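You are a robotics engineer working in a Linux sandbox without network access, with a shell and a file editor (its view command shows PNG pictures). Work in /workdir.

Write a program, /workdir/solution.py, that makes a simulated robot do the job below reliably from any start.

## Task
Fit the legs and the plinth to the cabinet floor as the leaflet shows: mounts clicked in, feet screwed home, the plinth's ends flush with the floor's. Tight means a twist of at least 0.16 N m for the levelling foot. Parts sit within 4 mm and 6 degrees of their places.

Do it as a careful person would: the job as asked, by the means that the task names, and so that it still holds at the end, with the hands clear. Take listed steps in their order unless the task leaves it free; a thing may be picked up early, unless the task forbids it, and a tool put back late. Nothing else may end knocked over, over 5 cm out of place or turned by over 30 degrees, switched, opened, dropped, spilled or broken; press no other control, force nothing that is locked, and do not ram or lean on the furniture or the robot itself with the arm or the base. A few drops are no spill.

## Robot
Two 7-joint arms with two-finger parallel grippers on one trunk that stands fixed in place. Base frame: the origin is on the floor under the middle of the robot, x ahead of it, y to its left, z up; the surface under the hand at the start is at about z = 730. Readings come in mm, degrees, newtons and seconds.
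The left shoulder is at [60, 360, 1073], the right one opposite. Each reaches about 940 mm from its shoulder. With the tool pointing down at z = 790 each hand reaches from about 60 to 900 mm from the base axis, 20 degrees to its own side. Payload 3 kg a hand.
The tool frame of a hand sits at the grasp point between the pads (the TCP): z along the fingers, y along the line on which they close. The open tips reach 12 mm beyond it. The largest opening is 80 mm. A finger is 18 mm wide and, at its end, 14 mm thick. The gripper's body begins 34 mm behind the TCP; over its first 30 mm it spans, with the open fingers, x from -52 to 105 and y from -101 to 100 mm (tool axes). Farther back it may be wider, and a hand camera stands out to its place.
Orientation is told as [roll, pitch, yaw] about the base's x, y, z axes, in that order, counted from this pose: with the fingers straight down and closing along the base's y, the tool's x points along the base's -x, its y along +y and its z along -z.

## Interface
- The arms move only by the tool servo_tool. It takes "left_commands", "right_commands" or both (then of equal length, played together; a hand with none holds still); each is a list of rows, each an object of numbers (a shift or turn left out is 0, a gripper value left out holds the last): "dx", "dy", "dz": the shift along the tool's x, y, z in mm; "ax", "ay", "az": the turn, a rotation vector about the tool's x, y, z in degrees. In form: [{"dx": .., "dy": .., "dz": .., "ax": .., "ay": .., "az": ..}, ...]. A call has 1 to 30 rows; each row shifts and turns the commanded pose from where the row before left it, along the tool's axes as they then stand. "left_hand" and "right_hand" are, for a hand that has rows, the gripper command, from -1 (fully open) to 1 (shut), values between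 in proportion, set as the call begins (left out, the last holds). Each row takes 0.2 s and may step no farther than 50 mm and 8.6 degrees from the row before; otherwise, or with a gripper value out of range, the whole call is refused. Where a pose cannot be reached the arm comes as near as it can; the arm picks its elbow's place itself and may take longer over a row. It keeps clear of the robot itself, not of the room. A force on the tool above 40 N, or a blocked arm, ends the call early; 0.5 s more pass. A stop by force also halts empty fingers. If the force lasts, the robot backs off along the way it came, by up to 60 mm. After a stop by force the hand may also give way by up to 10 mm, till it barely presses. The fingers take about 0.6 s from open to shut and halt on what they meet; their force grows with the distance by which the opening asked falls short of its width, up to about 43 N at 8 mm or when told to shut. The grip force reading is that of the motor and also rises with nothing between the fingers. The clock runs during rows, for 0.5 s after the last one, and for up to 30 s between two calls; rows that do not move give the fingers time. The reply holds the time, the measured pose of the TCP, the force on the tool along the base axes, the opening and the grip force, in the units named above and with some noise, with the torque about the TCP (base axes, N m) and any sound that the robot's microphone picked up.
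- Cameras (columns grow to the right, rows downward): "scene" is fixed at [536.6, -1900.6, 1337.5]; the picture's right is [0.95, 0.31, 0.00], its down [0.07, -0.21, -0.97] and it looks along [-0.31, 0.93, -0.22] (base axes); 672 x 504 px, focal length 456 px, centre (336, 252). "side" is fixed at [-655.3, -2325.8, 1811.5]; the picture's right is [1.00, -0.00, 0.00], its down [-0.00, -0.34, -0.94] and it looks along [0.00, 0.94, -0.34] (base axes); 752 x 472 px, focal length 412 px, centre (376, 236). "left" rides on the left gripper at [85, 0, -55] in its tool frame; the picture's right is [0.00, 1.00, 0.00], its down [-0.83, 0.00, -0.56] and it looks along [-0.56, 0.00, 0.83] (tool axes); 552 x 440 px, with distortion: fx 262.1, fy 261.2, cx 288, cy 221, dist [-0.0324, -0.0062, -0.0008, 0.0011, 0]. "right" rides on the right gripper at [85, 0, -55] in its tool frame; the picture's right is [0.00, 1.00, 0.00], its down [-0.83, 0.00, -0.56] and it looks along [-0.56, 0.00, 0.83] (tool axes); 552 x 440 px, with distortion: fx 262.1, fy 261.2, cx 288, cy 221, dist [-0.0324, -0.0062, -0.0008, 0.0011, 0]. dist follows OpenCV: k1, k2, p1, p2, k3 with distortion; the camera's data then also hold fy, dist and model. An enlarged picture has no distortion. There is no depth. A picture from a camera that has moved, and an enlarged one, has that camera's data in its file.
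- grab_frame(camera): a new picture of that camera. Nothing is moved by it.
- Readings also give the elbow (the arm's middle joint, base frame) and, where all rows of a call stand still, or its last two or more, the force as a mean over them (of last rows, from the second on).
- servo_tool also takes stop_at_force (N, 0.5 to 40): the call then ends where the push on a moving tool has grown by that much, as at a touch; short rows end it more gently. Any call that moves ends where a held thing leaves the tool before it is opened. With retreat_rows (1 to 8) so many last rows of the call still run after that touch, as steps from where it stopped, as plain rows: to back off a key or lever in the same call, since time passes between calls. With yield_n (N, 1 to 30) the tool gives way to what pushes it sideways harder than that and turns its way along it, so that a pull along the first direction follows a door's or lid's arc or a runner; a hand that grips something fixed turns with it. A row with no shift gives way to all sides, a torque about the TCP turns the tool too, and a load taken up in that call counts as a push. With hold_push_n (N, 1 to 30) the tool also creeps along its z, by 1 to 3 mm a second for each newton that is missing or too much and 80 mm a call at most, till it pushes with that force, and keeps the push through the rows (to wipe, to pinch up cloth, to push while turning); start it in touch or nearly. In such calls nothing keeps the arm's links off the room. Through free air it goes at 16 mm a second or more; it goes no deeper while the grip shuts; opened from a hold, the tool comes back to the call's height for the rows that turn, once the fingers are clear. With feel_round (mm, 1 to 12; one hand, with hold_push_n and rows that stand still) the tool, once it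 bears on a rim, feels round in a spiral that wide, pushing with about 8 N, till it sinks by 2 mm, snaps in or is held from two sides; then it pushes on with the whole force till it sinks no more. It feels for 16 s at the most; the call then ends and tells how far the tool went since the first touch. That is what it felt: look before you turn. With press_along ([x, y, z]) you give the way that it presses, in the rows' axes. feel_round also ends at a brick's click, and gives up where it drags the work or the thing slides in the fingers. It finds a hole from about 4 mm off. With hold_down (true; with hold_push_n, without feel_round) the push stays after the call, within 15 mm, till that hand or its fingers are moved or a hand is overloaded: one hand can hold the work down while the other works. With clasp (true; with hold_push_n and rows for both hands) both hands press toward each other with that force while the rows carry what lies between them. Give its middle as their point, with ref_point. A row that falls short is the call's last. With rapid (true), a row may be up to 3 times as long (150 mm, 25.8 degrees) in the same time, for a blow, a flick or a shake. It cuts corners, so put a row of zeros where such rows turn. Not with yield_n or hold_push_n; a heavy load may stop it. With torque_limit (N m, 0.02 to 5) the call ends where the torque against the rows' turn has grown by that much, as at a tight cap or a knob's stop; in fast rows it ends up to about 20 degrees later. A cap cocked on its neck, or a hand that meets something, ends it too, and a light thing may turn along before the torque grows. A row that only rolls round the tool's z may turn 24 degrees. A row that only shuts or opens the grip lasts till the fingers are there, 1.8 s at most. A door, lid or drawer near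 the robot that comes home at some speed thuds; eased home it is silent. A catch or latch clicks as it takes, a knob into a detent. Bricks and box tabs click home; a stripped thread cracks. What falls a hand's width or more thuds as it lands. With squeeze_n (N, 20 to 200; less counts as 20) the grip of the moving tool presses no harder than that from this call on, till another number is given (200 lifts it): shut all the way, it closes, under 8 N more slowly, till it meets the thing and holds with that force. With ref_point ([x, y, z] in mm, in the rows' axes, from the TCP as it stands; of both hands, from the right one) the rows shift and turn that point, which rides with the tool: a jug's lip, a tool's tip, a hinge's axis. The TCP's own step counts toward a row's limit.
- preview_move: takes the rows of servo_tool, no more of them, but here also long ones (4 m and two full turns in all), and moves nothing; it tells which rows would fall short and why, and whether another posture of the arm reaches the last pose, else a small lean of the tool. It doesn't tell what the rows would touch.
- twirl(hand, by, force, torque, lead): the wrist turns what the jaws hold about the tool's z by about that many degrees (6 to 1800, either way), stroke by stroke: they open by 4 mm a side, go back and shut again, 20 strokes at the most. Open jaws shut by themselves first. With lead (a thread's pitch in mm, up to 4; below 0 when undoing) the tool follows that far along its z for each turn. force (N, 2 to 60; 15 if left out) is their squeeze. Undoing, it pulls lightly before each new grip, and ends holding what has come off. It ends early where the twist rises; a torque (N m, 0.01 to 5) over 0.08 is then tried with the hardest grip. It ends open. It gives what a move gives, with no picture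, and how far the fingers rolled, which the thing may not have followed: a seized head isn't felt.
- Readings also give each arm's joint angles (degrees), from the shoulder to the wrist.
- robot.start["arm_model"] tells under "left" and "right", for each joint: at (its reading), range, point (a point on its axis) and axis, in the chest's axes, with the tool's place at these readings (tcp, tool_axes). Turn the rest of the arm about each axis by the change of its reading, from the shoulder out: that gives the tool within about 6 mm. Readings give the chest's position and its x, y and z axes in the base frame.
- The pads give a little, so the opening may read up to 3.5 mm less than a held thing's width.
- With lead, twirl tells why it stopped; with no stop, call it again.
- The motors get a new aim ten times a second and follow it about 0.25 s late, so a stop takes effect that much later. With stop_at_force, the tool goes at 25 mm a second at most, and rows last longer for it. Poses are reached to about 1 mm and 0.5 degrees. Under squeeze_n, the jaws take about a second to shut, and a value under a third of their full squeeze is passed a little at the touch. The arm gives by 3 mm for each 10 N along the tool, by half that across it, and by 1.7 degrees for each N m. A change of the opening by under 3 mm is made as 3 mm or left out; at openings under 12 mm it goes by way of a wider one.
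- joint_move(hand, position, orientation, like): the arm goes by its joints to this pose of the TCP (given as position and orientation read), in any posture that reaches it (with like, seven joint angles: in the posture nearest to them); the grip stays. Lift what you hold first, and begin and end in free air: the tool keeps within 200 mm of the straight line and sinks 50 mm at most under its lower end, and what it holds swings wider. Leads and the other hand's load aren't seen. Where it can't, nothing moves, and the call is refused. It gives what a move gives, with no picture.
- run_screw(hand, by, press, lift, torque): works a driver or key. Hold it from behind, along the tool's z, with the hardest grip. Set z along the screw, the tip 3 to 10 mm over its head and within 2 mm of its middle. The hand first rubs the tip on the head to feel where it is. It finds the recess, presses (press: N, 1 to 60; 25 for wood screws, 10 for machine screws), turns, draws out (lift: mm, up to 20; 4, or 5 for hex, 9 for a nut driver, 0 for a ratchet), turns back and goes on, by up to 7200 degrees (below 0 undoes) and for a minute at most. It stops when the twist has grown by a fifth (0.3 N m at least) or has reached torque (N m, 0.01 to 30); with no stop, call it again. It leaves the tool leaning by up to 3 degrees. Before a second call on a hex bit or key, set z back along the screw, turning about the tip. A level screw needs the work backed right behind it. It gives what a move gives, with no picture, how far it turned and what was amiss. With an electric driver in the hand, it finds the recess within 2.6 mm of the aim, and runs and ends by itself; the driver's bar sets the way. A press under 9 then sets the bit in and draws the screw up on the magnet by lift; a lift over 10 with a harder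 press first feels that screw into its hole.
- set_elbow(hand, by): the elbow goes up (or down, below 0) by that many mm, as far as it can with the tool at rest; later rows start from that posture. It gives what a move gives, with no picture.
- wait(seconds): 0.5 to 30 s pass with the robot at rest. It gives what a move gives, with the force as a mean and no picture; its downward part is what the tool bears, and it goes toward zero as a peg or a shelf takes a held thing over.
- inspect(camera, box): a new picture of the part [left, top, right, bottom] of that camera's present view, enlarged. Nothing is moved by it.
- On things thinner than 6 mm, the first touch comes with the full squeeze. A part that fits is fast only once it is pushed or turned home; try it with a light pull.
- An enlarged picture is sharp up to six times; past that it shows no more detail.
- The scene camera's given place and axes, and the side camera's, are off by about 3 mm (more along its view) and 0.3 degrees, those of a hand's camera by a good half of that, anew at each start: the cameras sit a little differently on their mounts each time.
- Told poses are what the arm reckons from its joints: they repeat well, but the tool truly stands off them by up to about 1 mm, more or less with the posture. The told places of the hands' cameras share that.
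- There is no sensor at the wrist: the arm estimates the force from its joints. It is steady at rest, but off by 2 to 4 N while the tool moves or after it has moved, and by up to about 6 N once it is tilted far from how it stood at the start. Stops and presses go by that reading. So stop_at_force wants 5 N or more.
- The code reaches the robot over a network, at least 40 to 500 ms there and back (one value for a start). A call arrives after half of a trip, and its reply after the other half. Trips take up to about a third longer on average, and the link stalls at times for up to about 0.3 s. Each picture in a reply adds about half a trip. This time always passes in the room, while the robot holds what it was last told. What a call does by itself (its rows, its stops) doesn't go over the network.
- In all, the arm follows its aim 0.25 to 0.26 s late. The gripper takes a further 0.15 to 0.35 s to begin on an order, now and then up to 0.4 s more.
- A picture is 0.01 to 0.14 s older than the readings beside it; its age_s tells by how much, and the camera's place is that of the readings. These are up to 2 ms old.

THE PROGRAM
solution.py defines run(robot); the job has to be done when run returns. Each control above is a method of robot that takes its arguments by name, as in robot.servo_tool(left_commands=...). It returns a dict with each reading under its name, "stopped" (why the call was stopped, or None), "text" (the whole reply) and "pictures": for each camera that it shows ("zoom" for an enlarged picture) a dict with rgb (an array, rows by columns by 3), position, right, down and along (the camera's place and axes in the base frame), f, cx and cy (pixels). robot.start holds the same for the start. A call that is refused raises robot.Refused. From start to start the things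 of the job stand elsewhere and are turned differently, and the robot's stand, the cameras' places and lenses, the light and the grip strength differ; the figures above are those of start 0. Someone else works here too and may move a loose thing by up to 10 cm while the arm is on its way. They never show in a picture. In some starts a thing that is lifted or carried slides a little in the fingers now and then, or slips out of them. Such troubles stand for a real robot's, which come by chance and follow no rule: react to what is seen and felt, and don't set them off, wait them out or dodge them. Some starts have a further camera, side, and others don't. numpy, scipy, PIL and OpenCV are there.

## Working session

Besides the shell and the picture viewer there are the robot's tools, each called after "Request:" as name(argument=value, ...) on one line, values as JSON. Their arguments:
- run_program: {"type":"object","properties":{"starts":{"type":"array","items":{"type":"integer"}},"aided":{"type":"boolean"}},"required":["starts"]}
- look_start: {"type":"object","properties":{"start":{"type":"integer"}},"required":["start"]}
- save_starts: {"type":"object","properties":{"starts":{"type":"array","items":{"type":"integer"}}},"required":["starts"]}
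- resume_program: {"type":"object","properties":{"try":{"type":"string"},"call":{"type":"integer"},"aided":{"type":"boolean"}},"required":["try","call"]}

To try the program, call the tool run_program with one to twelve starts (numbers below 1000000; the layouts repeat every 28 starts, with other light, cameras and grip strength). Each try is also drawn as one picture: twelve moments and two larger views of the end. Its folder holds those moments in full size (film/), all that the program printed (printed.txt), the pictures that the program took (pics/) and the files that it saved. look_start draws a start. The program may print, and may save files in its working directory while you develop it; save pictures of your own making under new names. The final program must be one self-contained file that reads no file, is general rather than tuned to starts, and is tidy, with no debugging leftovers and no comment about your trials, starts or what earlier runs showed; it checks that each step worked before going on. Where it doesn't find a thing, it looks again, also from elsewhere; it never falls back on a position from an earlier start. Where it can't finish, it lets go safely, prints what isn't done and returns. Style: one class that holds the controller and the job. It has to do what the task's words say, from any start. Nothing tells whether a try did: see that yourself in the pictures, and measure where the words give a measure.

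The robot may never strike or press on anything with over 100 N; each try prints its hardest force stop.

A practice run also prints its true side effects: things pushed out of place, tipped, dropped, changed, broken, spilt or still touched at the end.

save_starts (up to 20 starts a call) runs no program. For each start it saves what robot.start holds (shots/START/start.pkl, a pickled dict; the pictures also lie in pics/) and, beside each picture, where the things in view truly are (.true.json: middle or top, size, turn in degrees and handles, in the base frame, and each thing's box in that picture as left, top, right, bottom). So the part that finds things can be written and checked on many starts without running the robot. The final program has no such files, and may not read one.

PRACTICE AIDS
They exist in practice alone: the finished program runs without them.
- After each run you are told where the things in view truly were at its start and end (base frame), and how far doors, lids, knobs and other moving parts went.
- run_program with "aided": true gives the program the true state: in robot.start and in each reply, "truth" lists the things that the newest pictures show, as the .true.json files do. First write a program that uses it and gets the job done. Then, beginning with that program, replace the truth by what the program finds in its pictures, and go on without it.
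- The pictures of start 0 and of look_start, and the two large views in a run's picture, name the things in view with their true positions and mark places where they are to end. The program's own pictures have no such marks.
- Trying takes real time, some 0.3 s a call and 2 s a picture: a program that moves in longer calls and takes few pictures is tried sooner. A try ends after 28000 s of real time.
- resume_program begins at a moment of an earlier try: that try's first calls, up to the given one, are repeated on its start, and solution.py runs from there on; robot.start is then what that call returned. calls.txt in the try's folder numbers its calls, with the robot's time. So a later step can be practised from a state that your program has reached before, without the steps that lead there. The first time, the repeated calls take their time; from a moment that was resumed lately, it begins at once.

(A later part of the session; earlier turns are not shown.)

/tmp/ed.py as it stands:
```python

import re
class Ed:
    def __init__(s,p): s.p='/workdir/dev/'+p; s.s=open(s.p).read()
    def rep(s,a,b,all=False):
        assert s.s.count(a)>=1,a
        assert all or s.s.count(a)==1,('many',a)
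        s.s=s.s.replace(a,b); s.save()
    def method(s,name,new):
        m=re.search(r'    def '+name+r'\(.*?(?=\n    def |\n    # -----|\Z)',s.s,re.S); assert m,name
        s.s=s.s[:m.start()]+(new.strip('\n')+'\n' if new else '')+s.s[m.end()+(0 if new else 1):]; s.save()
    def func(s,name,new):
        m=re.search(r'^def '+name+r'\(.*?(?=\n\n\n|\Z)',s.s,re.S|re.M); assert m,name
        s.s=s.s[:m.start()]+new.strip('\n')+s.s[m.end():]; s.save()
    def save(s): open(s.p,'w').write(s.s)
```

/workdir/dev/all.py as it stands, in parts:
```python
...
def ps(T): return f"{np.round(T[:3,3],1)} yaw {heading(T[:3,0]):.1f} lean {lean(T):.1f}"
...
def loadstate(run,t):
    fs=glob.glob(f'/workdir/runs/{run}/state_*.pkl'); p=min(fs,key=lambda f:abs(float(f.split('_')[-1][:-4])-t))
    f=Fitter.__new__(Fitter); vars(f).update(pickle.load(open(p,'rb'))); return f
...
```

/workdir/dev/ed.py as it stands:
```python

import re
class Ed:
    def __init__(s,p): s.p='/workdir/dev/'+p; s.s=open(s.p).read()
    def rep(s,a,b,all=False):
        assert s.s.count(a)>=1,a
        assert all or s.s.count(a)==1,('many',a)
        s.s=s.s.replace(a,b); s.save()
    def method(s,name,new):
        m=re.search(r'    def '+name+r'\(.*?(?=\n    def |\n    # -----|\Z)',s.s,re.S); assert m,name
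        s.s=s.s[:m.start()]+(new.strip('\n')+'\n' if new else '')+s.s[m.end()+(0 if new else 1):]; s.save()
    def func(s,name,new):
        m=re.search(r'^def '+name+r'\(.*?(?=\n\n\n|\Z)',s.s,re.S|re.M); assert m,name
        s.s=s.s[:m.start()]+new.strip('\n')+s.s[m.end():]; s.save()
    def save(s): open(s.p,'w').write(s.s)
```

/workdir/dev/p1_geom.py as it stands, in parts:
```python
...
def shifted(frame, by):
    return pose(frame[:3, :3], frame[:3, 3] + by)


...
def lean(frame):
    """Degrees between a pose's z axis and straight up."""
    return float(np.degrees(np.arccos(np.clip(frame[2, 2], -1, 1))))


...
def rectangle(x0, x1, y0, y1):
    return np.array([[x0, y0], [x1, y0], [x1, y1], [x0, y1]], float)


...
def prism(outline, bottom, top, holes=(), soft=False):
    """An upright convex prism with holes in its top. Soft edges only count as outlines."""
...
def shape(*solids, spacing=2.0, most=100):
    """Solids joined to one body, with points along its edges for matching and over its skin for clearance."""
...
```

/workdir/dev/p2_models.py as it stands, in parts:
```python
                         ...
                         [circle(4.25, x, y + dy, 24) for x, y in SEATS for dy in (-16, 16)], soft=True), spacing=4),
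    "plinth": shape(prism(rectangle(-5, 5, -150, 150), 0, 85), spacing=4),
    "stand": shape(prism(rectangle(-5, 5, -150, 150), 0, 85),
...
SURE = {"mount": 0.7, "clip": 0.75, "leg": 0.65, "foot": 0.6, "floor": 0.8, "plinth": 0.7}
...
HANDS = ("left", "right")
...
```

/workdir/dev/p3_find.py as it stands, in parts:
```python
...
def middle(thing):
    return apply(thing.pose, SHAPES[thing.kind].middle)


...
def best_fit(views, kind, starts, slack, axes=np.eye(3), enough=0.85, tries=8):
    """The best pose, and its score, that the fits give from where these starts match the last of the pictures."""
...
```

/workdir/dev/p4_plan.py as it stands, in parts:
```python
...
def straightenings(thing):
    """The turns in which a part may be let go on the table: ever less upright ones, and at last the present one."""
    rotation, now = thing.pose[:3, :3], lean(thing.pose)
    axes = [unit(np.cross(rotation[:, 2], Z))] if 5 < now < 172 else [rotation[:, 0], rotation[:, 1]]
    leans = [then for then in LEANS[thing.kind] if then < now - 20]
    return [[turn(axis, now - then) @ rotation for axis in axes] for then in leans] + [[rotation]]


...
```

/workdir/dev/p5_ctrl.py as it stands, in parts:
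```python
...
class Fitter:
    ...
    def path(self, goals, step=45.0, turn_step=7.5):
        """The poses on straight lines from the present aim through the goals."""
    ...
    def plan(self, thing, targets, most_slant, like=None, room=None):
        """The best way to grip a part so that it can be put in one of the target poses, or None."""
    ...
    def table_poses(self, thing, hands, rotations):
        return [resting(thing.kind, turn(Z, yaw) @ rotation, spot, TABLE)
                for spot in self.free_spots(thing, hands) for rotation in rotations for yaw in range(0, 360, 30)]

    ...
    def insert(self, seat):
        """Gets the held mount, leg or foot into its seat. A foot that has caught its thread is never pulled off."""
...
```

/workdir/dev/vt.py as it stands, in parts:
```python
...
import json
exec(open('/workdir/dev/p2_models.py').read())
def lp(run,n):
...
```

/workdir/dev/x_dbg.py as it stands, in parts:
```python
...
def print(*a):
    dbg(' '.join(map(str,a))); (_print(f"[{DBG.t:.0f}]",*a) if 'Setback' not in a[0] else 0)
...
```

```bash
cd /workdir; cat dev/p6_plinth.py dev/p7_work.py dev/p9_run.py; cat dev/x_dbg.py; cat dev/all.py; cat /tmp/pl7.py
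```

```text
    # ------------------------------------------------------------ the plinth

    def plinth_homes(self):
        centre = np.mean([self.fitted[seat]["mount"].pose[:3, 3] for seat in FRONT], 0)
        return [pose(self.floor.pose[:3, :3], centre) @ pose(turn(Z, yaw), (-CHANNEL, 0, PLATE + 3.1))
                for yaw in (0, 180)]

    def look_for_plinth(self):
        """Finds the plinth afresh, if it stands or leans anywhere; it may have slipped out of the fingers."""
        plinth, home, views = self.plinth, self.plinth_homes()[0], self.sweep()
        layer = edge_layers(views, placed(self.assembly()))
        for view in views:
            view.blockers += placed(self.assembly()) + self.holders()
        at, score = find_plinth(layer, views, zone(middle(self.floor), -300, 300, -120, 120), [self.stand, home])
        dbg(f"plinth found {score:.2f} {ps(at)}")  #DBG
        if score > SEEN["plinth"]:
            across, along, high = apply(inverse(home), at[:3, 3])
            plinth.in_clips = abs(across) < 4 and high < 8 and angle(at, home) < 5
            plinth.pose = home @ pose(position=along * Y) if plinth.in_clips else at

    def see_plinth(self, expected):
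        """The plinth's pose at the clips, by how it stands to one of them in the idle hand's view from the front."""
        viewer, room = OTHER[self.hand], self.room()
        along = max(SEATS[seat][1] * SIDE[viewer] for seat in FRONT) * SIDE[viewer]
        clip = self.plinth_homes()[0] @ pose(turn(Z, 180), (CHANNEL, along, -3.1))
        target = np.r_[clip[0, 3] - CHANNEL, clip[1, 3] + 20 * SIDE[viewer], (clip[2, 3] + expected[2, 3]) / 2 + 35]
        options = [(bearing / 10 + slope / 30 + away / 200, viewpoint(target, away, slope, -bearing * SIDE[viewer]))
                   for slope, bearing, away in product((35, 45, 55, 65), (0, 25, 35, 45, 58), (330, 400))]
        pivot = pose(position=69 * Z)
        starts = [expected @ pivot @ pose(turn(X, swing)) @ inverse(pivot)
                  for swing in (0, 1.5, -1.5, 3, -3, 5, -5, 8, -8, 12, -12)]
        for _ in range(12):
            tool = min(options, key=lambda option: option[0] + self.strain(viewer, option[1])
                       + 3 * self.crowding(room, viewer, option[1], 80))[1]
            if not self.post_idle_hand(tool):
                continue
            wide, close = self.look(hand=viewer), self.look(target, 170, viewer)
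            hands = close.blockers
            wide.blockers = close.blockers = hands + placed(self.fitted[seat]["clip"] for seat in FRONT)
            at, score = best_fit([wide, close], "plinth", starts, [5, 0.2, 0.1, 0.02, 6, 6], enough=SURE["plinth"])
            for view in (wide, close): dbg_fit(view, "plinth", "plinth", at, score, expected)  #DBG
            close.blockers = hands + placed(thing for thing in self.assembly() if thing.kind != "clip")
            close.blockers.append((SHAPES["plinth"], at))
            seen, sure = best_fit([close], "clip", [clip], [0.02] * 4 + [3, 3])
            dbg_fit(close, "plinth", "clip", seen, sure, clip)  #DBG
            if score > SEEN["plinth"] and sure > SEEN["clip"]:
                self.clip_looks.append(Record(tool=tool, sure=sure, error=(seen - clip)[:3, 3]))
                alike = [look for look in self.clip_looks if angle(look.tool, tool) < 3]
                return shifted(at, -max(alike, key=lambda look: look.sure).error)
            self.setbacks.append(tool)
        raise RuntimeError("the plinth wasn't seen at its clips")

    def plinth_misses(self, at):
        """How far the plinth stands out along the floor, and how far it lies above the channels' bottoms."""
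        dbg(f"plinth misses {np.round(apply(inverse(self.plinth_homes()[0]), at[:3, 3]), 1).tolist()} lean {lean(at):.1f}")  #DBG
        return apply(inverse(self.plinth_homes()[0]), at[:3, 3])[1:]

    def take_plinth(self):
        """Looks at the plinth from just above it and lifts it."""
        plinth, homes = self.plinth, self.plinth_homes()
        room = self.room([plinth])
        plan = self.plan(plinth, homes, 46, room=room)
        if plan:
            dbg_plan(plan)  #DBG
            self.travel(plan.hand, shifted(plan.tool, 65 * plan.back), 80)
            view = self.look()
            view.blockers += placed(self.assembly())
            starts = [plinth.pose @ pose(turn(Z, yaw)) for yaw in (0, 1, -1)]
            at, score = best_fit([view], "plinth", starts, [0.05, 0.05, 1, 4, 4, 0.5])
            dbg_fit(view, "stand", "plinth", at, score, plinth.pose)  #DBG
            if score < SEEN["plinth"]:
                self.setbacks.append(plan.tool)
                raise RuntimeError("the plinth isn't where it was")
            plinth.pose, self.stand = at, self.stand if plinth.moves else at
            plan = self.plan(plinth, homes, 46, like=plan.tool, room=room)
        if not plan:
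            return self.make_way([thing for thing in self.loose if apart(middle(thing), middle(plinth)) < 250])
        plinth.moves, plinth.in_clips = plinth.moves + 1, False
        self.take(plan)

    def see_held_plinth(self):
        """Updates the held plinth's pose in the hand; True if it is as expected."""
        plinth, grip = self.held, self.held.grip
        seen = inverse(self.tool()) @ self.see_plinth(self.tool() @ grip)
        swing = turn_between(grip, seen)[1]
        plinth.grip = pose(turn(Y, swing) @ grip[:3, :3], [seen[0, 3], grip[1, 3], seen[2, 3]])
        dbg(f"plinth in hand {np.round((seen - grip)[:3, 3], 1)} {np.round(turn_between(grip, seen), 1)}")  #DBG
        return distance(grip, plinth.grip) < 3 and abs(swing) < 1

    def set_plinth(self):
        """Leans the held plinth on the clips' tall backs, which lines it up with their channels, and pushes it down."""
        plinth, (back, lengthwise) = self.held, self.floor.pose[:3, :2].T
        home, aside = self.bring(self.plinth_homes(), 58), 8 * SPREAD * SIDE[self.hand]
        for attempt in range(4):
            for _ in range(3):
                steady = self.see_held_plinth()
                goal = shifted(home, aside * lengthwise) @ inverse(plinth.grip)
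                self.move(shifted(goal, 45 * Z - 5 * back), step=10)
                if steady:
                    break
            self.move(shifted(goal, 23 * Z - 5 * back), step=4)
            for height in (23, 8):
                self.servo(self.path([shifted(goal, height * Z + (4 + attempt) * back)], 1.5), touching=True)
                dbg(f"plinth {height} {np.round((self.tool() - goal)[:3, 3], 1)} {np.round(turn_between(goal, self.tool()), 1)} {self.force()}")  #DBG
            self.ease()
            self.press(18, 14)
            dbg(f"plinth pressed {np.round((self.tool() - goal)[:3, 3], 1)} {np.round(turn_between(goal, self.tool()), 1)} {self.force()}")  #DBG
            self.ease()
            self.check_grip()
            self.see_held_plinth()
            along, high = self.plinth_misses(self.tool() @ plinth.grip)
            if abs(along) < 1.4 + 0.3 * attempt and high < 2.2 + 0.2 * attempt:
                plinth.pose, plinth.in_clips = shifted(home, along * lengthwise), True
                return self.release()
            aside -= 0.5 * along
            self.move(shifted(goal, 45 * Z), step=4)
        raise RuntimeError("the plinth didn't go into its clips")

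    def fit_plinth(self):
        """One try to fit the plinth, and a look whether it sits right with the hand off it."""
        plinth = self.plinth
        if plinth.in_clips:
            plinth.pose = self.see_plinth(plinth.pose)
            along, high = self.plinth_misses(plinth.pose)
            plinth.seen = abs(along) < 2.8 and high < 3
        if not plinth.seen:
            self.take_plinth()
            if self.held:
                self.set_plinth()

    # ------------------------------------------------------------ the whole job

    def count(self, kind):
        return sum(kind in stack for stack in self.fitted)

    def left_to_do(self):
        done = [thing.kind for thing in self.assembly() if thing.seen and thing.fast]
        left = [kind for kind, count in NEEDED.items() for _ in range(count - done.count(kind))]
        return left + ["plinth"] * (not (self.plinth and self.plinth.seen))

    def advance(self):
        """Does the next step of the job."""
        if self.upset:
            self.recover()
            self.survey()
            self.upset = False
        doubtful = [seat for seat, stack in enumerate(self.fitted)
                    if not all(part.seen and part.fast for part in stack.values())]
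        kind = self.left_to_do()[0]
        if doubtful:
            self.secure(doubtful[0])
        elif kind == "plinth":
            self.fit_plinth()
        elif kind != "leg" or self.count("leg") or not self.bring_near():
            self.fit_part(kind)

    def work(self):
        """Advances till the job is done or no longer gets on; after a setback the table is surveyed again."""
        least, idle = np.inf, 0
        while self.left_to_do() and idle < 30:
            idle = 0 if len(self.left_to_do()) < least else idle + 1
            least = min(least, len(self.left_to_do()))
            dbg_state(self)  #DBG
            try:
                self.advance()
            except (RuntimeError, self.robot.Refused) as trouble:
                print(f"Setback: {trouble}.")
                self.upset = True
        try:
            self.recover()
            self.park()
        except (RuntimeError, self.robot.Refused) as trouble:
            print(f"The hand couldn't be parked: {trouble}.")
        print("Not done: " + ", ".join(self.left_to_do()) if self.left_to_do() else "Done.")


def run(robot):
    Fitter(robot).work()

import pickle,time
DBG=Record(n=0,t=0.0,calls=0,truth={},t0=time.time())
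def dbg(m): open('log.txt','a').write(f"[{DBG.t:5.0f}s] {m}\n")
def dbg0(m): print(f"[{DBG.t:5.0f}s] {m}",flush=True)
def ps(T): return f"{np.round(T[:3,3],1).tolist()} yaw {heading(T[:3,0]):.1f} lean {lean(T):.1f}"
def dbg_reply(s,name,a):
    r=s.reading; DBG.t=r['time']; h=s.hand
    line=f"  {name} {h} {r[h+'_position']} F{r[h+'_ft_force']} gap {r[h+'_finger_gap']} {r.get('heard') or ''} {r['stopped'] or ''}"
    with open('moves.txt','a') as o: o.write(f"{DBG.t:7.1f} {line} {r[h+'_orientation']} J{[round(x) for x in r[h+'_joint angles']]} {[k for k in a if 'commands' not in k]}\n")
    if r.get('heard') or name=='twirl' or (r['stopped'] and 'stop_at_force' not in a): dbg(line[:200])
def dbg_state(s):
    d={k:v for k,v in vars(s).items() if k not in('robot','reading')}
    pickle.dump(d,open(f"state_{s.reading['time']:06.1f}.pkl",'wb'))
def resumed(robot,path):
    f=Fitter.__new__(Fitter); vars(f).update(pickle.load(open(path,'rb'))); f.robot=robot; f.reading=robot.start
    for k in ('seen','in_clips'): vars(f.plinth).setdefault(k,False)
    return f
def dbg_things(s):
    dbg('floor '+ps(s.floor.pose)+' plinth '+ps(s.plinth.pose))
    dbg(' '.join(f"{t.kind}({middle(t)[0]:.0f},{middle(t)[1]:.0f},{middle(t)[2]:.0f}{',l%d'%lean(t.pose) if lean(t.pose)>5 else ''};{t.score:.2f})" for t in sorted(s.loose,key=lambda t:t.kind)))
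def dbg_plan(p):
    y,t=yaw_and_tilt(p.tool); dbg(f"pick {p.thing.kind} {np.round(middle(p.thing)).tolist()} lean {lean(p.thing.pose):.0f} {p.hand} yaw {y:.0f} tilt {np.linalg.norm(t):.0f} z {p.tool[2,3]:.1f} cost {p.cost:.1f} real {time.time()-DBG.t0:.0f}")
def dbg_fit(v,tag,kind,at,score,start):
    DBG.n+=1
    tr=''
    if tag in('study','examine','examine-all') and DBG.truth:
        c=apply(at,SHAPES[kind].middle); t=min(DBG.truth,key=lambda t:np.linalg.norm(np.array(t['centre'])-c))
        tr=f" at {np.round(c).tolist()} l{lean(at):.0f} true {t['name'][-5:]} {np.round(np.array(t['centre'])-c).tolist()} l{t.get('tilt')}" if tag=='study' or lean(at)>5 else ''
    im=(((v.rgb/255.)**0.6*255)).astype(np.uint8)[:,:,::-1].copy()
    f=match_edges(v,SHAPES[kind],at,1.0)
    if f:
        for p,m,c in zip(project(v,f.points),f.miss,f.clarity):
            col=(0,255,0) if abs(m)<max(0.3,f.grain) and c>0.4 else (0,0,255) if c>0.4 else (255,128,0)
            cv2.circle(im,(int(p[0]*16),int(p[1]*16)),16,col,-1,cv2.LINE_AA,4)
    cv2.putText(im,f"{tag[:20]} {kind} {score:.2f}",(4,34),0,0.6,(0,255,255),2)
    cv2.imwrite(f"f{DBG.n:03d}.jpg",im)
    w=Record(**vars(v)); w.blurred={}; w.rgb=cv2.imencode('.png',v.rgb)[1]
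    w.blockers=[(Record(solids=[Record(corners=q.corners,normals=q.normals,offsets=q.offsets) for q in b.solids]),T) for b,T in v.blockers]
    pickle.dump((w,tag,kind,at,score,start),open(f"f{DBG.n:03d}.pkl",'wb'))
    dbg(f"  f{DBG.n:03d} {tag} {kind} {score:.2f} d{np.round(apply(at,SHAPES[kind].middle)-apply(start,SHAPES[kind].middle),1).tolist()} r{np.round(turn_between(start,at),1).tolist()}{tr}")
_print=print
def print(*a):
    dbg(' '.join(map(str,a))); (_print(f"[{DBG.t:.0f}]",*a) if 'Setback' not in a[0] else 0)
def dbg_stray(s,views,things):
    pickle.dump([[(v.pose,v.lens,np.int8(v.news*100),cv2.imencode('.jpg',v.rgb)[1]) for v in views],things],open(f"stray_{DBG.t:06.1f}.pkl",'wb'))

_make_view=make_view
class Spy:
    def __init__(s,r): s.r=r
    def __getattr__(s,n):
        f=getattr(s.r,n)
        if n not in('inspect','grab_frame'): return f
        def g(**k):
            o=f(**k); t=o.get('truth')
            if isinstance(t,dict): t=t.get('things')
            DBG.truth=[x for x in (t or []) if isinstance(x,dict) and 'centre' in x] or DBG.truth
            return o
        return g
import glob,json,pickle,time,sys
DEBUG=0
exec(compile("".join(open(f).read() for f in sorted(glob.glob("/workdir/dev/p[0-8]_*.py"))),"src","exec"))
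sys.path.insert(0,'/workdir/dev')
from truth import things as true_things
KIND={'leg mount':'mount','plinth clip':'clip','cabinet leg':'leg','levelling foot':'foot','plinth board':'plinth'}
def true_parts(s):
    out=[]
    for t in true_things(s%28):
        k=KIND.get(t['name'])
        if k:
            R=turn(Z,t['yaw']-90*(k=='clip')+90*(k=='plinth')); c=np.array(t['centre'])
            out.append(Record(kind=k,centre=c,tilt=t['tilt'],pose=pose(R,c-R@SHAPES[k].middle),yaw=t['yaw']))
    return out
def load_view(f):
    d=json.load(open(f[:-4]+'.json')); d['rgb']=cv2.imread(f)[:,:,::-1].copy(); return make_view(d)
def survey_views(run,skip=0):
    fs=sorted(f for f in glob.glob(f'/workdir/runs/{run}/pics/*.png') if ('left' in f or 'right' in f) and '/000_' not in f)[skip:skip+8]
    out=[]
    for f in fs:
        v=load_view(f); v.hand='left' if 'left' in f else 'right'
        v.blockers=[(box_body(np.vstack([finger_boxes(80),PALM_BOXES[:1]])),v.pose@inverse(CAMERA))]
        out.append(v)
    return out
def ps(T): return f"{np.round(T[:3,3],1)} yaw {heading(T[:3,0]):.1f} lean {lean(T):.1f}"
def sheet(ims,cols,out,sc=1):
    H=max(i.shape[0] for i in ims);W=max(i.shape[1] for i in ims); rows=(len(ims)+cols-1)//cols
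    o=np.zeros((H*rows,W*cols,3),np.uint8)
    for k,i in enumerate(ims): o[k//cols*H:k//cols*H+i.shape[0],k%cols*W:k%cols*W+i.shape[1]]=i
    if sc!=1: o=cv2.resize(o,None,fx=sc,fy=sc,interpolation=cv2.INTER_AREA)
    cv2.imwrite(out,o)
def loadf(f):
    w,tag,kind,at,score,start=pickle.load(open(f,'rb')); w.rgb=cv2.imdecode(w.rgb,1); return w,tag,kind,at,score,start

def loadstate(run,t):
    fs=glob.glob(f'/workdir/runs/{run}/state_*.pkl'); p=min(fs,key=lambda f:abs(float(f.split('_')[-1][:-4])-t))
    f=Fitter.__new__(Fitter); vars(f).update(pickle.load(open(p,'rb'))); return f
def dbg(*a): pass
dbg_plan=dbg_fit=dbg_state=dbg_things=dbg_stray=dbg
def pic_view(f):
    v=load_view(f); v.hand='left' if 'left' in f else 'right'
    v.blockers=[(box_body(np.vstack([finger_boxes(80),PALM_BOXES[:1]])),v.pose@inverse(CAMERA))]
    return v
def last_survey(run,t):
    """the 8 wide views taken last before time t"""
    calls=[l.split() for l in open(f'/workdir/runs/{run}/calls.txt')]
    n=sum(1 for c in calls if len(c)>3 and c[3].startswith('grab_frame') and float(c[1])<=t)
    fs=sorted((f for f in glob.glob(f'/workdir/runs/{run}/pics/*.png') if ('left' in f or 'right' in f) and '/000_' not in f),key=lambda f:int(f.split('/')[-1].split('_')[0]))
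    return [pic_view(f) for f in fs[n-8:n]]
def crops(views,p,n=2,half=70,sc=3):
    out=[]
    for v in sorted(views,key=lambda v:apart(v.pose[:3,3],p))[:n]:
        c=project(v,np.array(p,float))[0].astype(int)
        im=cv2.copyMakeBorder(((v.rgb[:,:,::-1]/255.)**0.6*255).astype(np.uint8),200,200,200,200,cv2.BORDER_CONSTANT)[c[1]+200-half:c[1]+200+half,c[0]+200-half:c[0]+200+half]
        out.append(cv2.resize(im,None,fx=sc,fy=sc,interpolation=cv2.INTER_CUBIC))
    return out
import sys,re,os; sys.path.insert(0,'/workdir/dev')
exec(open('/workdir/dev/all.py').read())
NEW=shape(prism(rectangle(-5, 5, -150, 150), 0, 85), spacing=2, most=30); OLD=SHAPES['plinth']
def go(wide,close,cv,expected,clip,body,xs):
    SHAPES['plinth']=body
    pivot = pose(position=69 * Z)
    starts = [expected @ pivot @ pose(turn(X, swing)) @ inverse(pivot) for swing in (0, 1.5, -1.5, 3, -3, 5, -5, 8, -8, 12, -12)]
    at, score = best_fit([wide, close], "plinth", starts, [5, 0.2, 0.1, xs, 6, 6], enough=SURE["plinth"])
    cv.blockers=cv.blockers[:-1]+[(body,at)]
    dx=(at-expected)[0,3]
    seen, sure = best_fit([cv], "clip", [shifted(clip,dx*X)], [0.02] * 4 + [3, 3])
    d=(at-expected)[:3,3]-(seen-clip)[:3,3]
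    return f"{score:.2f} {sure:.2f} dx {dx:5.1f} err {np.round((seen-clip)[1:3,3],1)} d {np.round(d[1:],1)}".ljust(58)
for r in sys.argv[1:]:
    ns=[int(m) for m in re.findall(r'f(\d+) plinth clip',open(f'{r}/log.txt').read())]
    for n in ns:
        if not all(os.path.exists(f'{r}/f{k:03d}.pkl') for k in (n-2,n-1,n)): continue
        wide,_,_,at,sc,exp=loadf(f'{r}/f{n-2:03d}.pkl'); close=loadf(f'{r}/f{n-1:03d}.pkl')[0]; cv,_,_,seen,sure,clip=loadf(f'{r}/f{n:03d}.pkl')
        print(r[5:],n,go(wide,close,cv,exp,clip,OLD,0.02),'|',go(wide,close,cv,exp,clip,NEW,0.02),'|',go(wide,close,cv,exp,clip,NEW,4),flush=True)
```

```bash
cd /workdir; python3 - <<'E'
import sys; sys.path.insert(0,'/workdir/dev')
from ed import Ed
Ed('p2_models.py').rep('"plinth": shape(prism(rectangle(-5, 5, -150, 150), 0, 85), spacing=4),','"plinth": shape(prism(rectangle(-5, 5, -150, 150), 0, 85), most=30),')
e=Ed('p6_plinth.py')
e.rep('starts, [5, 0.2, 0.1, 0.02, 6, 6], enough=SURE["plinth"])','starts, [5, 0.2, 0.1, 4, 6, 6], enough=SURE["plinth"])')
e.rep('best_fit([close], "clip", [clip], [0.02] * 4 + [3, 3])','best_fit([close], "clip", [shifted(clip, (at - expected)[0, 3] * X)], [0.02] * 4 + [3, 3])')
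E
grep -n "Setback\|pick \|route" runs/060_start2/log.txt | cut -c1-260 | sed -n 1,200p | tail -60 | head -40; ls runs/060_start2/state_* | head -40 | tr '\n' ' '
```

```text
417:[ 1661s]   route [256.7, -219.9, 812.9] yaw 54.9 lean 135.0 left hand would fall short: row 10, 11, 12 (row 10: the arm would meet the other arm; short by 6.0 mm and 1.0 degrees; no clear posture reaches the last pose from here; it does with the tool turne
418:[ 1661s] Setback: no free way for the hand.
423:[ 1711s] pick leg [274.0, -196.0, 746.0] lean 90 left yaw 37 tilt 30 z 757.9 cost 31.8 real 1536
426:[ 1722s]   route [291.3, -204.1, 820.8] yaw -146.7 lean 150.2 left hand would fall short: row 7, 8 (row 7: the arm would meet the other arm; short by 19.0 mm and 3.0 degrees; no clear posture reaches the last pose from here; it does with the tool turned by
427:[ 1722s]   route [291.3, -204.1, 820.8] yaw -146.7 lean 150.2 left hand would fall short: row 10, 11 (row 10: the arm would meet the other arm; short by 18.0 mm and 3.0 degrees; no clear posture reaches the last pose from here; it does with the tool turned
428:[ 1722s]   route [291.3, -204.1, 820.8] yaw -146.7 lean 150.2 left hand would fall short: row 8, 9 (row 8: the arm would meet the other arm; short by 47.0 mm and 0.0 degrees; no clear posture reaches the last pose from here; it does with the tool turned by
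429:[ 1722s]   route [291.3, -204.1, 820.8] yaw -146.7 lean 150.2 left hand would fall short: row 11, 12 (row 11: the arm would meet the other arm; short by 45.0 mm and 0.0 degrees; no clear posture reaches the last pose from here; it does with the tool turned
431:[ 1722s]   route [291.3, -204.1, 820.8] yaw -146.7 lean 150.2 left hand would fall short: row 7, 8 (row 7: the arm would meet the other arm; short by 19.0 mm and 3.0 degrees; no clear posture reaches the last pose from here; it does with the tool turned by
432:[ 1722s]   route [291.3, -204.1, 820.8] yaw -146.7 lean 150.2 left hand would fall short: row 10, 11 (row 10: the arm would meet the other arm; short by 18.0 mm and 3.0 degrees; no clear posture reaches the last pose from here; it does with the tool turned
433:[ 1722s]   route [291.3, -204.1, 820.8] yaw -146.7 lean 150.2 left hand would fall short: row 8, 9 (row 8: the arm would meet the other arm; short by 47.0 mm and 0.0 degrees; no clear posture reaches the last pose from here; it does with the tool turned by
434:[ 1722s]   route [291.3, -204.1, 820.8] yaw -146.7 lean 150.2 left hand would fall short: row 11, 12 (row 11: the arm would meet the other arm; short by 45.0 mm and 0.0 degrees; no clear posture reaches the last pose from here; it does with the tool turned
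435:[ 1722s] Setback: no free way for the hand.
440:[ 1774s] pick leg [274.0, -196.0, 746.0] lean 90 left yaw -125 tilt 45 z 747.9 cost 33.0 real 1579
443:[ 1786s]   route [256.7, -219.9, 812.9] yaw 54.9 lean 135.0 left hand would fall short: row 7, 8 (row 7: the arm would meet the other arm; short by 100.0 mm and 8.0 degrees; no clear posture reaches the last pose from here; it does with the tool turned by 
444:[ 1786s]   route [256.7, -219.9, 812.9] yaw 54.9 lean 135.0 left hand would fall short: row 10, 11 (row 10: the arm would meet the other arm; short by 71.0 mm and 15.0 degrees; no clear posture reaches the last pose from here; it does with the tool turned 
445:[ 1786s]   route [256.7, -219.9, 812.9] yaw 54.9 lean 135.0 left hand would fall short: row 7, 8, 9 (row 7: the arm would meet the other arm; short by 11.0 mm and 1.0 degrees; no clear posture reaches the last pose from here; it does with the tool turned b
446:[ 1786s]   route [256.7, -219.9, 812.9] yaw 54.9 lean 135.0 left hand would fall short: row 10, 11, 12 (row 10: the arm would meet the other arm; short by 4.0 mm and 1.0 degrees; no clear posture reaches the last pose from here; it does with the tool turne
448:[ 1786s]   route [256.7, -219.9, 812.9] yaw 54.9 lean 135.0 left hand would fall short: row 7, 8 (row 7: the arm would meet the other arm; short by 100.0 mm and 8.0 degrees; no clear posture reaches the last pose from here; it does with the tool turned by 
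449:[ 1786s]   route [256.7, -219.9, 812.9] yaw 54.9 lean 135.0 left hand would fall short: row 10, 11 (row 10: the arm would meet the other arm; short by 71.0 mm and 15.0 degrees; no clear posture reaches the last pose from here; it does with the tool turned 
450:[ 1786s]   route [256.7, -219.9, 812.9] yaw 54.9 lean 135.0 left hand would fall short: row 7, 8, 9 (row 7: the arm would meet the other arm; short by 11.0 mm and 1.0 degrees; no clear posture reaches the last pose from here; it does with the tool turned b
451:[ 1786s]   route [256.7, -219.9, 812.9] yaw 54.9 lean 135.0 left hand would fall short: row 10, 11, 12 (row 10: the arm would meet the other arm; short by 4.0 mm and 1.0 degrees; no clear posture reaches the last pose from here; it does with the tool turne
452:[ 1786s] Setback: no free way for the hand.
457:[ 1836s] pick leg [274.0, -196.0, 746.0] lean 90 left yaw 37 tilt 30 z 757.9 cost 34.8 real 1616
460:[ 1847s]   route [291.3, -204.1, 820.8] yaw -146.7 lean 150.2 left hand would fall short: row 7, 8 (row 7: the arm would meet the other arm; short by 19.0 mm and 3.0 degrees; no clear posture reaches the last pose from here; it does with the tool turned by
461:[ 1847s]   route [291.3, -204.1, 820.8] yaw -146.7 lean 150.2 left hand would fall short: row 10, 11 (row 10: the arm would meet the other arm; short by 18.0 mm and 3.0 degrees; no clear posture reaches the last pose from here; it does with the tool turned
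462:[ 1847s]   route [291.3, -204.1, 820.8] yaw -146.7 lean 150.2 left hand would fall short: row 8, 9 (row 8: the arm would meet the other arm; short by 50.0 mm and 0.0 degrees; no clear posture reaches the last pose from here; it does with the tool turned by
463:[ 1847s]   route [291.3, -204.1, 820.8] yaw -146.7 lean 150.2 left hand would fall short: row 11, 12 (row 11: the arm would meet the other arm; short by 45.0 mm and 0.0 degrees; no clear posture reaches the last pose from here; it does with the tool turned
465:[ 1847s]   route [291.3, -204.1, 820.8] yaw -146.7 lean 150.2 left hand would fall short: row 7, 8 (row 7: the arm would meet the other arm; short by 19.0 mm and 3.0 degrees; no clear posture reaches the last pose from here; it does with the tool turned by
466:[ 1847s]   route [291.3, -204.1, 820.8] yaw -146.7 lean 150.2 left hand would fall short: row 10, 11 (row 10: the arm would meet the other arm; short by 18.0 mm and 3.0 degrees; no clear posture reaches the last pose from here; it does with the tool turned
467:[ 1847s]   route [291.3, -204.1, 820.8] yaw -146.7 lean 150.2 left hand would fall short: row 8, 9 (row 8: the arm would meet the other arm; short by 50.0 mm and 0.0 degrees; no clear posture reaches the last pose from here; it does with the tool turned by
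468:[ 1847s]   route [291.3, -204.1, 820.8] yaw -146.7 lean 150.2 left hand would fall short: row 11, 12 (row 11: the arm would meet the other arm; short by 45.0 mm and 0.0 degrees; no clear posture reaches the last pose from here; it does with the tool turned
469:[ 1847s] Setback: no free way for the hand.
474:[ 1897s] pick leg [274.0, -196.0, 746.0] lean 90 left yaw -125 tilt 45 z 747.9 cost 36.0 real 1653
477:[ 1908s]   route [256.7, -219.9, 812.9] yaw 54.9 lean 135.0 left hand would fall short: row 7, 8 (row 7: the arm would meet the other arm; short by 100.0 mm and 8.0 degrees; no clear posture reaches the last pose from here; it does with the tool turned by 
478:[ 1908s]   route [256.7, -219.9, 812.9] yaw 54.9 lean 135.0 left hand would fall short: row 10, 11 (row 10: the arm would meet the other arm; short by 71.0 mm and 15.0 degrees; no clear posture reaches the last pose from here; it does with the tool turned 
479:[ 1908s]   route [256.7, -219.9, 812.9] yaw 54.9 lean 135.0 left hand would fall short: row 7, 8, 9 (row 7: the arm would meet the other arm; short by 11.0 mm and 1.0 degrees; no clear posture reaches the last pose from here; it does with the tool turned b
480:[ 1908s]   route [256.7, -219.9, 812.9] yaw 54.9 lean 135.0 left hand would fall short: row 10, 11, 12 (row 10: the arm would meet the other arm; short by 4.0 mm and 1.0 degrees; no clear posture reaches the last pose from here; it does with the tool turne
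482:[ 1908s]   route [256.7, -219.9, 812.9] yaw 54.9 lean 135.0 left hand would fall short: row 7, 8 (row 7: the arm would meet the other arm; short by 100.0 mm and 8.0 degrees; no clear posture reaches the last pose from here; it does with the tool turned by 
483:[ 1908s]   route [256.7, -219.9, 812.9] yaw 54.9 lean 135.0 left hand would fall short: row 10, 11 (row 10: the arm would meet the other arm; short by 71.0 mm and 15.0 degrees; no clear posture reaches the last pose from here; it does with the tool turned 
484:[ 1908s]   route [256.7, -219.9, 812.9] yaw 54.9 lean 135.0 left hand would fall short: row 7, 8, 9 (row 7: the arm would meet the other arm; short by 11.0 mm and 1.0 degrees; no clear posture reaches the last pose from here; it does with the tool turned b
runs/060_start2/state_0000.0.pkl runs/060_start2/state_0131.7.pkl runs/060_start2/state_0132.8.pkl runs/060_start2/state_0187.7.pkl runs/060_start2/state_0188.8.pkl runs/060_start2/state_0246.1.pkl runs/060_start2/state_0247.2.pkl runs/060_start2/state_0314.6.pkl runs/060_start2/state_0315.7.pkl runs/060_start2/state_0439.0.pkl runs/060_start2/state_0443.8.pkl runs/060_start2/state_0557.7.pkl runs/060_start2/state_0564.2.pkl runs/060_start2/state_0622.2.pkl runs/060_start2/state_0679.0.pkl runs/060_start2/state_0680.2.pkl runs/060_start2/state_0729.3.pkl runs/060_start2/state_0730.5.pkl runs/060_start2/state_0751.5.pkl runs/060_start2/state_0885.2.pkl runs/060_start2/state_0886.4.pkl runs/060_start2/state_0892.4.pkl runs/060_start2/state_0977.6.pkl runs/060_start2/state_1042.7.pkl runs/060_start2/state_1104.6.pkl runs/060_start2/state_1166.0.pkl runs/060_start2/state_1227.8.pkl runs/060_start2/state_1289.8.pkl runs/060_start2/state_1352.3.pkl runs/060_start2/state_1414.1.pkl runs/060_start2/state_1477.0.pkl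 runs/060_start2/state_1538.7.pkl runs/060_start2/state_1599.4.pkl runs/060_start2/state_1660.7.pkl runs/060_start2/state_1721.6.pkl runs/060_start2/state_1786.0.pkl runs/060_start2/state_1847.0.pkl runs/060_start2/state_1908.2.pkl runs/060_start2/state_1970.8.pkl runs/060_start2/state_2036.5.pkl # Notes (dev only)
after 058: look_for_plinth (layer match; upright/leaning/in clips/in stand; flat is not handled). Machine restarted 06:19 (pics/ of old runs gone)
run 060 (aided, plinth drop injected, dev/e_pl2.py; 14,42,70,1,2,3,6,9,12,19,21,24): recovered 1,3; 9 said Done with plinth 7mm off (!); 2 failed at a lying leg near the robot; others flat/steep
```

```bash
cd /workdir; grep -v "route\|unwind\| now " runs/060_start2/log.txt | awk -F'[][s]' '$2+0>=860 && $2+0<=1110' | cut -c1-220 | head -50
cat > /tmp/a1.py <<'E'
import sys; sys.path.insert(0,'/workdir/dev')
exec(open('/workdir/dev/all.py').read())
f=loadstate('060_start2',977.6)
th=[t for t in f.loose if t.kind=='leg' and lean(t.pose)>45][0]
print(ps(th.pose), middle(th), f.shoulder, middle(f.floor), [ (k,np.round(middle(t))) for k,t in enumerate(f.loose)])
f.setbacks=[]
for hands in (HANDS,('right',),('left',)):
  for i,rot in enumerate(straightenings(th)):
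    t=time.time(); targets=f.table_poses(th,hands,rot); p=f.plan(th,targets,None)
    print(hands,i,p and (p.hand,round(p.cost,1),ps(p.tool),p.firm),round(time.time()-t,1))
p=f.plan(th,[],None); print(p.hand,p.cost,ps(p.tool))
E
python3 /tmp/a1.py
```

```text
[  864s]   f099 held leg 0.91 d[-0.1, -1.0, 2.9] r[-0.3, 0.1, -0.0]
[  864s]   f100 seat seated mount 0.95 d[-0.2, -0.6, 0.6] r[-0.0, 0.1, 0.0]
[  868s]   hover 0 miss [-0.09 -0.1  -0.2 ] [ 0.22 -0.02 -0.23]
[  875s] enter leg [0.17, -0.14, 0.9] (rim 21) [0.3 0.4 1.8]
[  880s] pressed [ 0.2  -0.16  0.9 ] [0.8 0.4 8.1] 
[  886s]   f101 fitted leg 0.90 d[0.1, -0.0, 0.4] r[-0.2, 0.1, 0.0]
[  886s] pick leg [274.0, -196.0, 746.0] lean 90 left yaw -125 tilt 45 z 747.9 cost 9.0 real 1019
[  892s] by way of the park to [256.7, -219.9, 812.9] yaw 54.9 lean 135.0
[  892s] Setback: no free way for the hand.
[  936s] by way of the park to [394.8, -150.0, 1078.6] yaw 180.0 lean 165.8
[  957s] by way of the park to [748.3, -150.0, 1088.1] yaw -0.0 lean 155.8
[  967s] floor [588.2, 50.0, 756.0] yaw 0.0 lean 0.0 plinth [720.0, 63.1, 736.5] yaw 177.2 lean 0.0
[  967s] foot(386,171,744;0.42) foot(378,62,745;0.42) foot(420,-40,746;0.40) foot(395,-256,745;0.33) leg(274,-196,746,l90;2366.60)
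[  967s] pick leg [274.0, -196.0, 746.0] lean 90 left yaw -125 tilt 45 z 747.9 cost 12.0 real 1068
[  978s] by way of the park to [256.7, -219.9, 812.9] yaw 54.9 lean 135.0
[  978s] Setback: no free way for the hand.
[ 1028s] floor [588.2, 50.0, 756.0] yaw 0.0 lean 0.0 plinth [720.0, 63.1, 736.5] yaw 177.2 lean 0.0
[ 1028s] foot(386,171,744;0.42) foot(378,62,745;0.42) foot(420,-40,746;0.40) foot(395,-256,745;0.33) leg(274,-196,746,l90;2366.60)
[ 1028s] pick leg [274.0, -196.0, 746.0] lean 90 left yaw -125 tilt 45 z 747.9 cost 15.0 real 1107
[ 1043s] by way of the park to [256.7, -219.9, 812.9] yaw 54.9 lean 135.0
[ 1043s] Setback: no free way for the hand.
[ 1093s] floor [588.2, 50.0, 756.0] yaw 0.0 lean 0.0 plinth [720.0, 63.1, 736.5] yaw 177.2 lean 0.0
[ 1093s] foot(386,171,744;0.42) foot(378,62,745;0.42) foot(420,-40,746;0.40) foot(395,-256,745;0.33) leg(274,-196,746,l90;2366.60)
[ 1093s] pick leg [274.0, -196.0, 746.0] lean 90 left yaw -125 tilt 45 z 747.9 cost 18.0 real 1149
[ 1105s] by way of the park to [256.7, -219.9, 812.9] yaw 54.9 lean 135.0
[ 1105s] Setback: no free way for the hand.
[ 295.8 -164.1  745.8] yaw -35.1 lean 90.0 [ 273.55013271 -195.82417502  745.78354423] {'left': array([  60.1,  359.9, 1073. ]), 'right': array([  60.1, -360.1, 1073. ])} [588.24065666  49.97362099 752.00000001] [(0, array([ 274., -196.,  746.])), (1, array([386., 171., 744.])), (2, array([378.,  62., 745.])), (3, array([420., -40., 746.])), (4, array([ 395., -256.,  745.]))]
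('left', 'right') 0 ('left', np.float64(8.7), '[ 256.7 -219.9  747.9] yaw 54.9 lean 135.0', True) 0.3
('left', 'right') 1 ('right', np.float64(6.1), '[ 258.7 -216.9  748.4] yaw -125.1 lean 150.0', True) 0.4
('right',) 0 ('left', np.float64(8.7), '[ 256.7 -219.9  747.9] yaw 54.9 lean 135.0', True) 0.3
('right',) 1 ('right', np.float64(6.1), '[ 258.7 -216.9  748.4] yaw -125.1 lean 150.0', True) 0.4
('left',) 0 ('left', np.float64(8.7), '[ 256.7 -219.9  747.9] yaw 54.9 lean 135.0', True) 0.3
('left',) 1 ('right', np.float64(6.1), '[ 258.7 -216.9  748.4] yaw -125.1 lean 150.0', True) 0.4
right 5.530519145913536 [ 258.7 -216.9  748.4] yaw -125.1 lean 150.0
```

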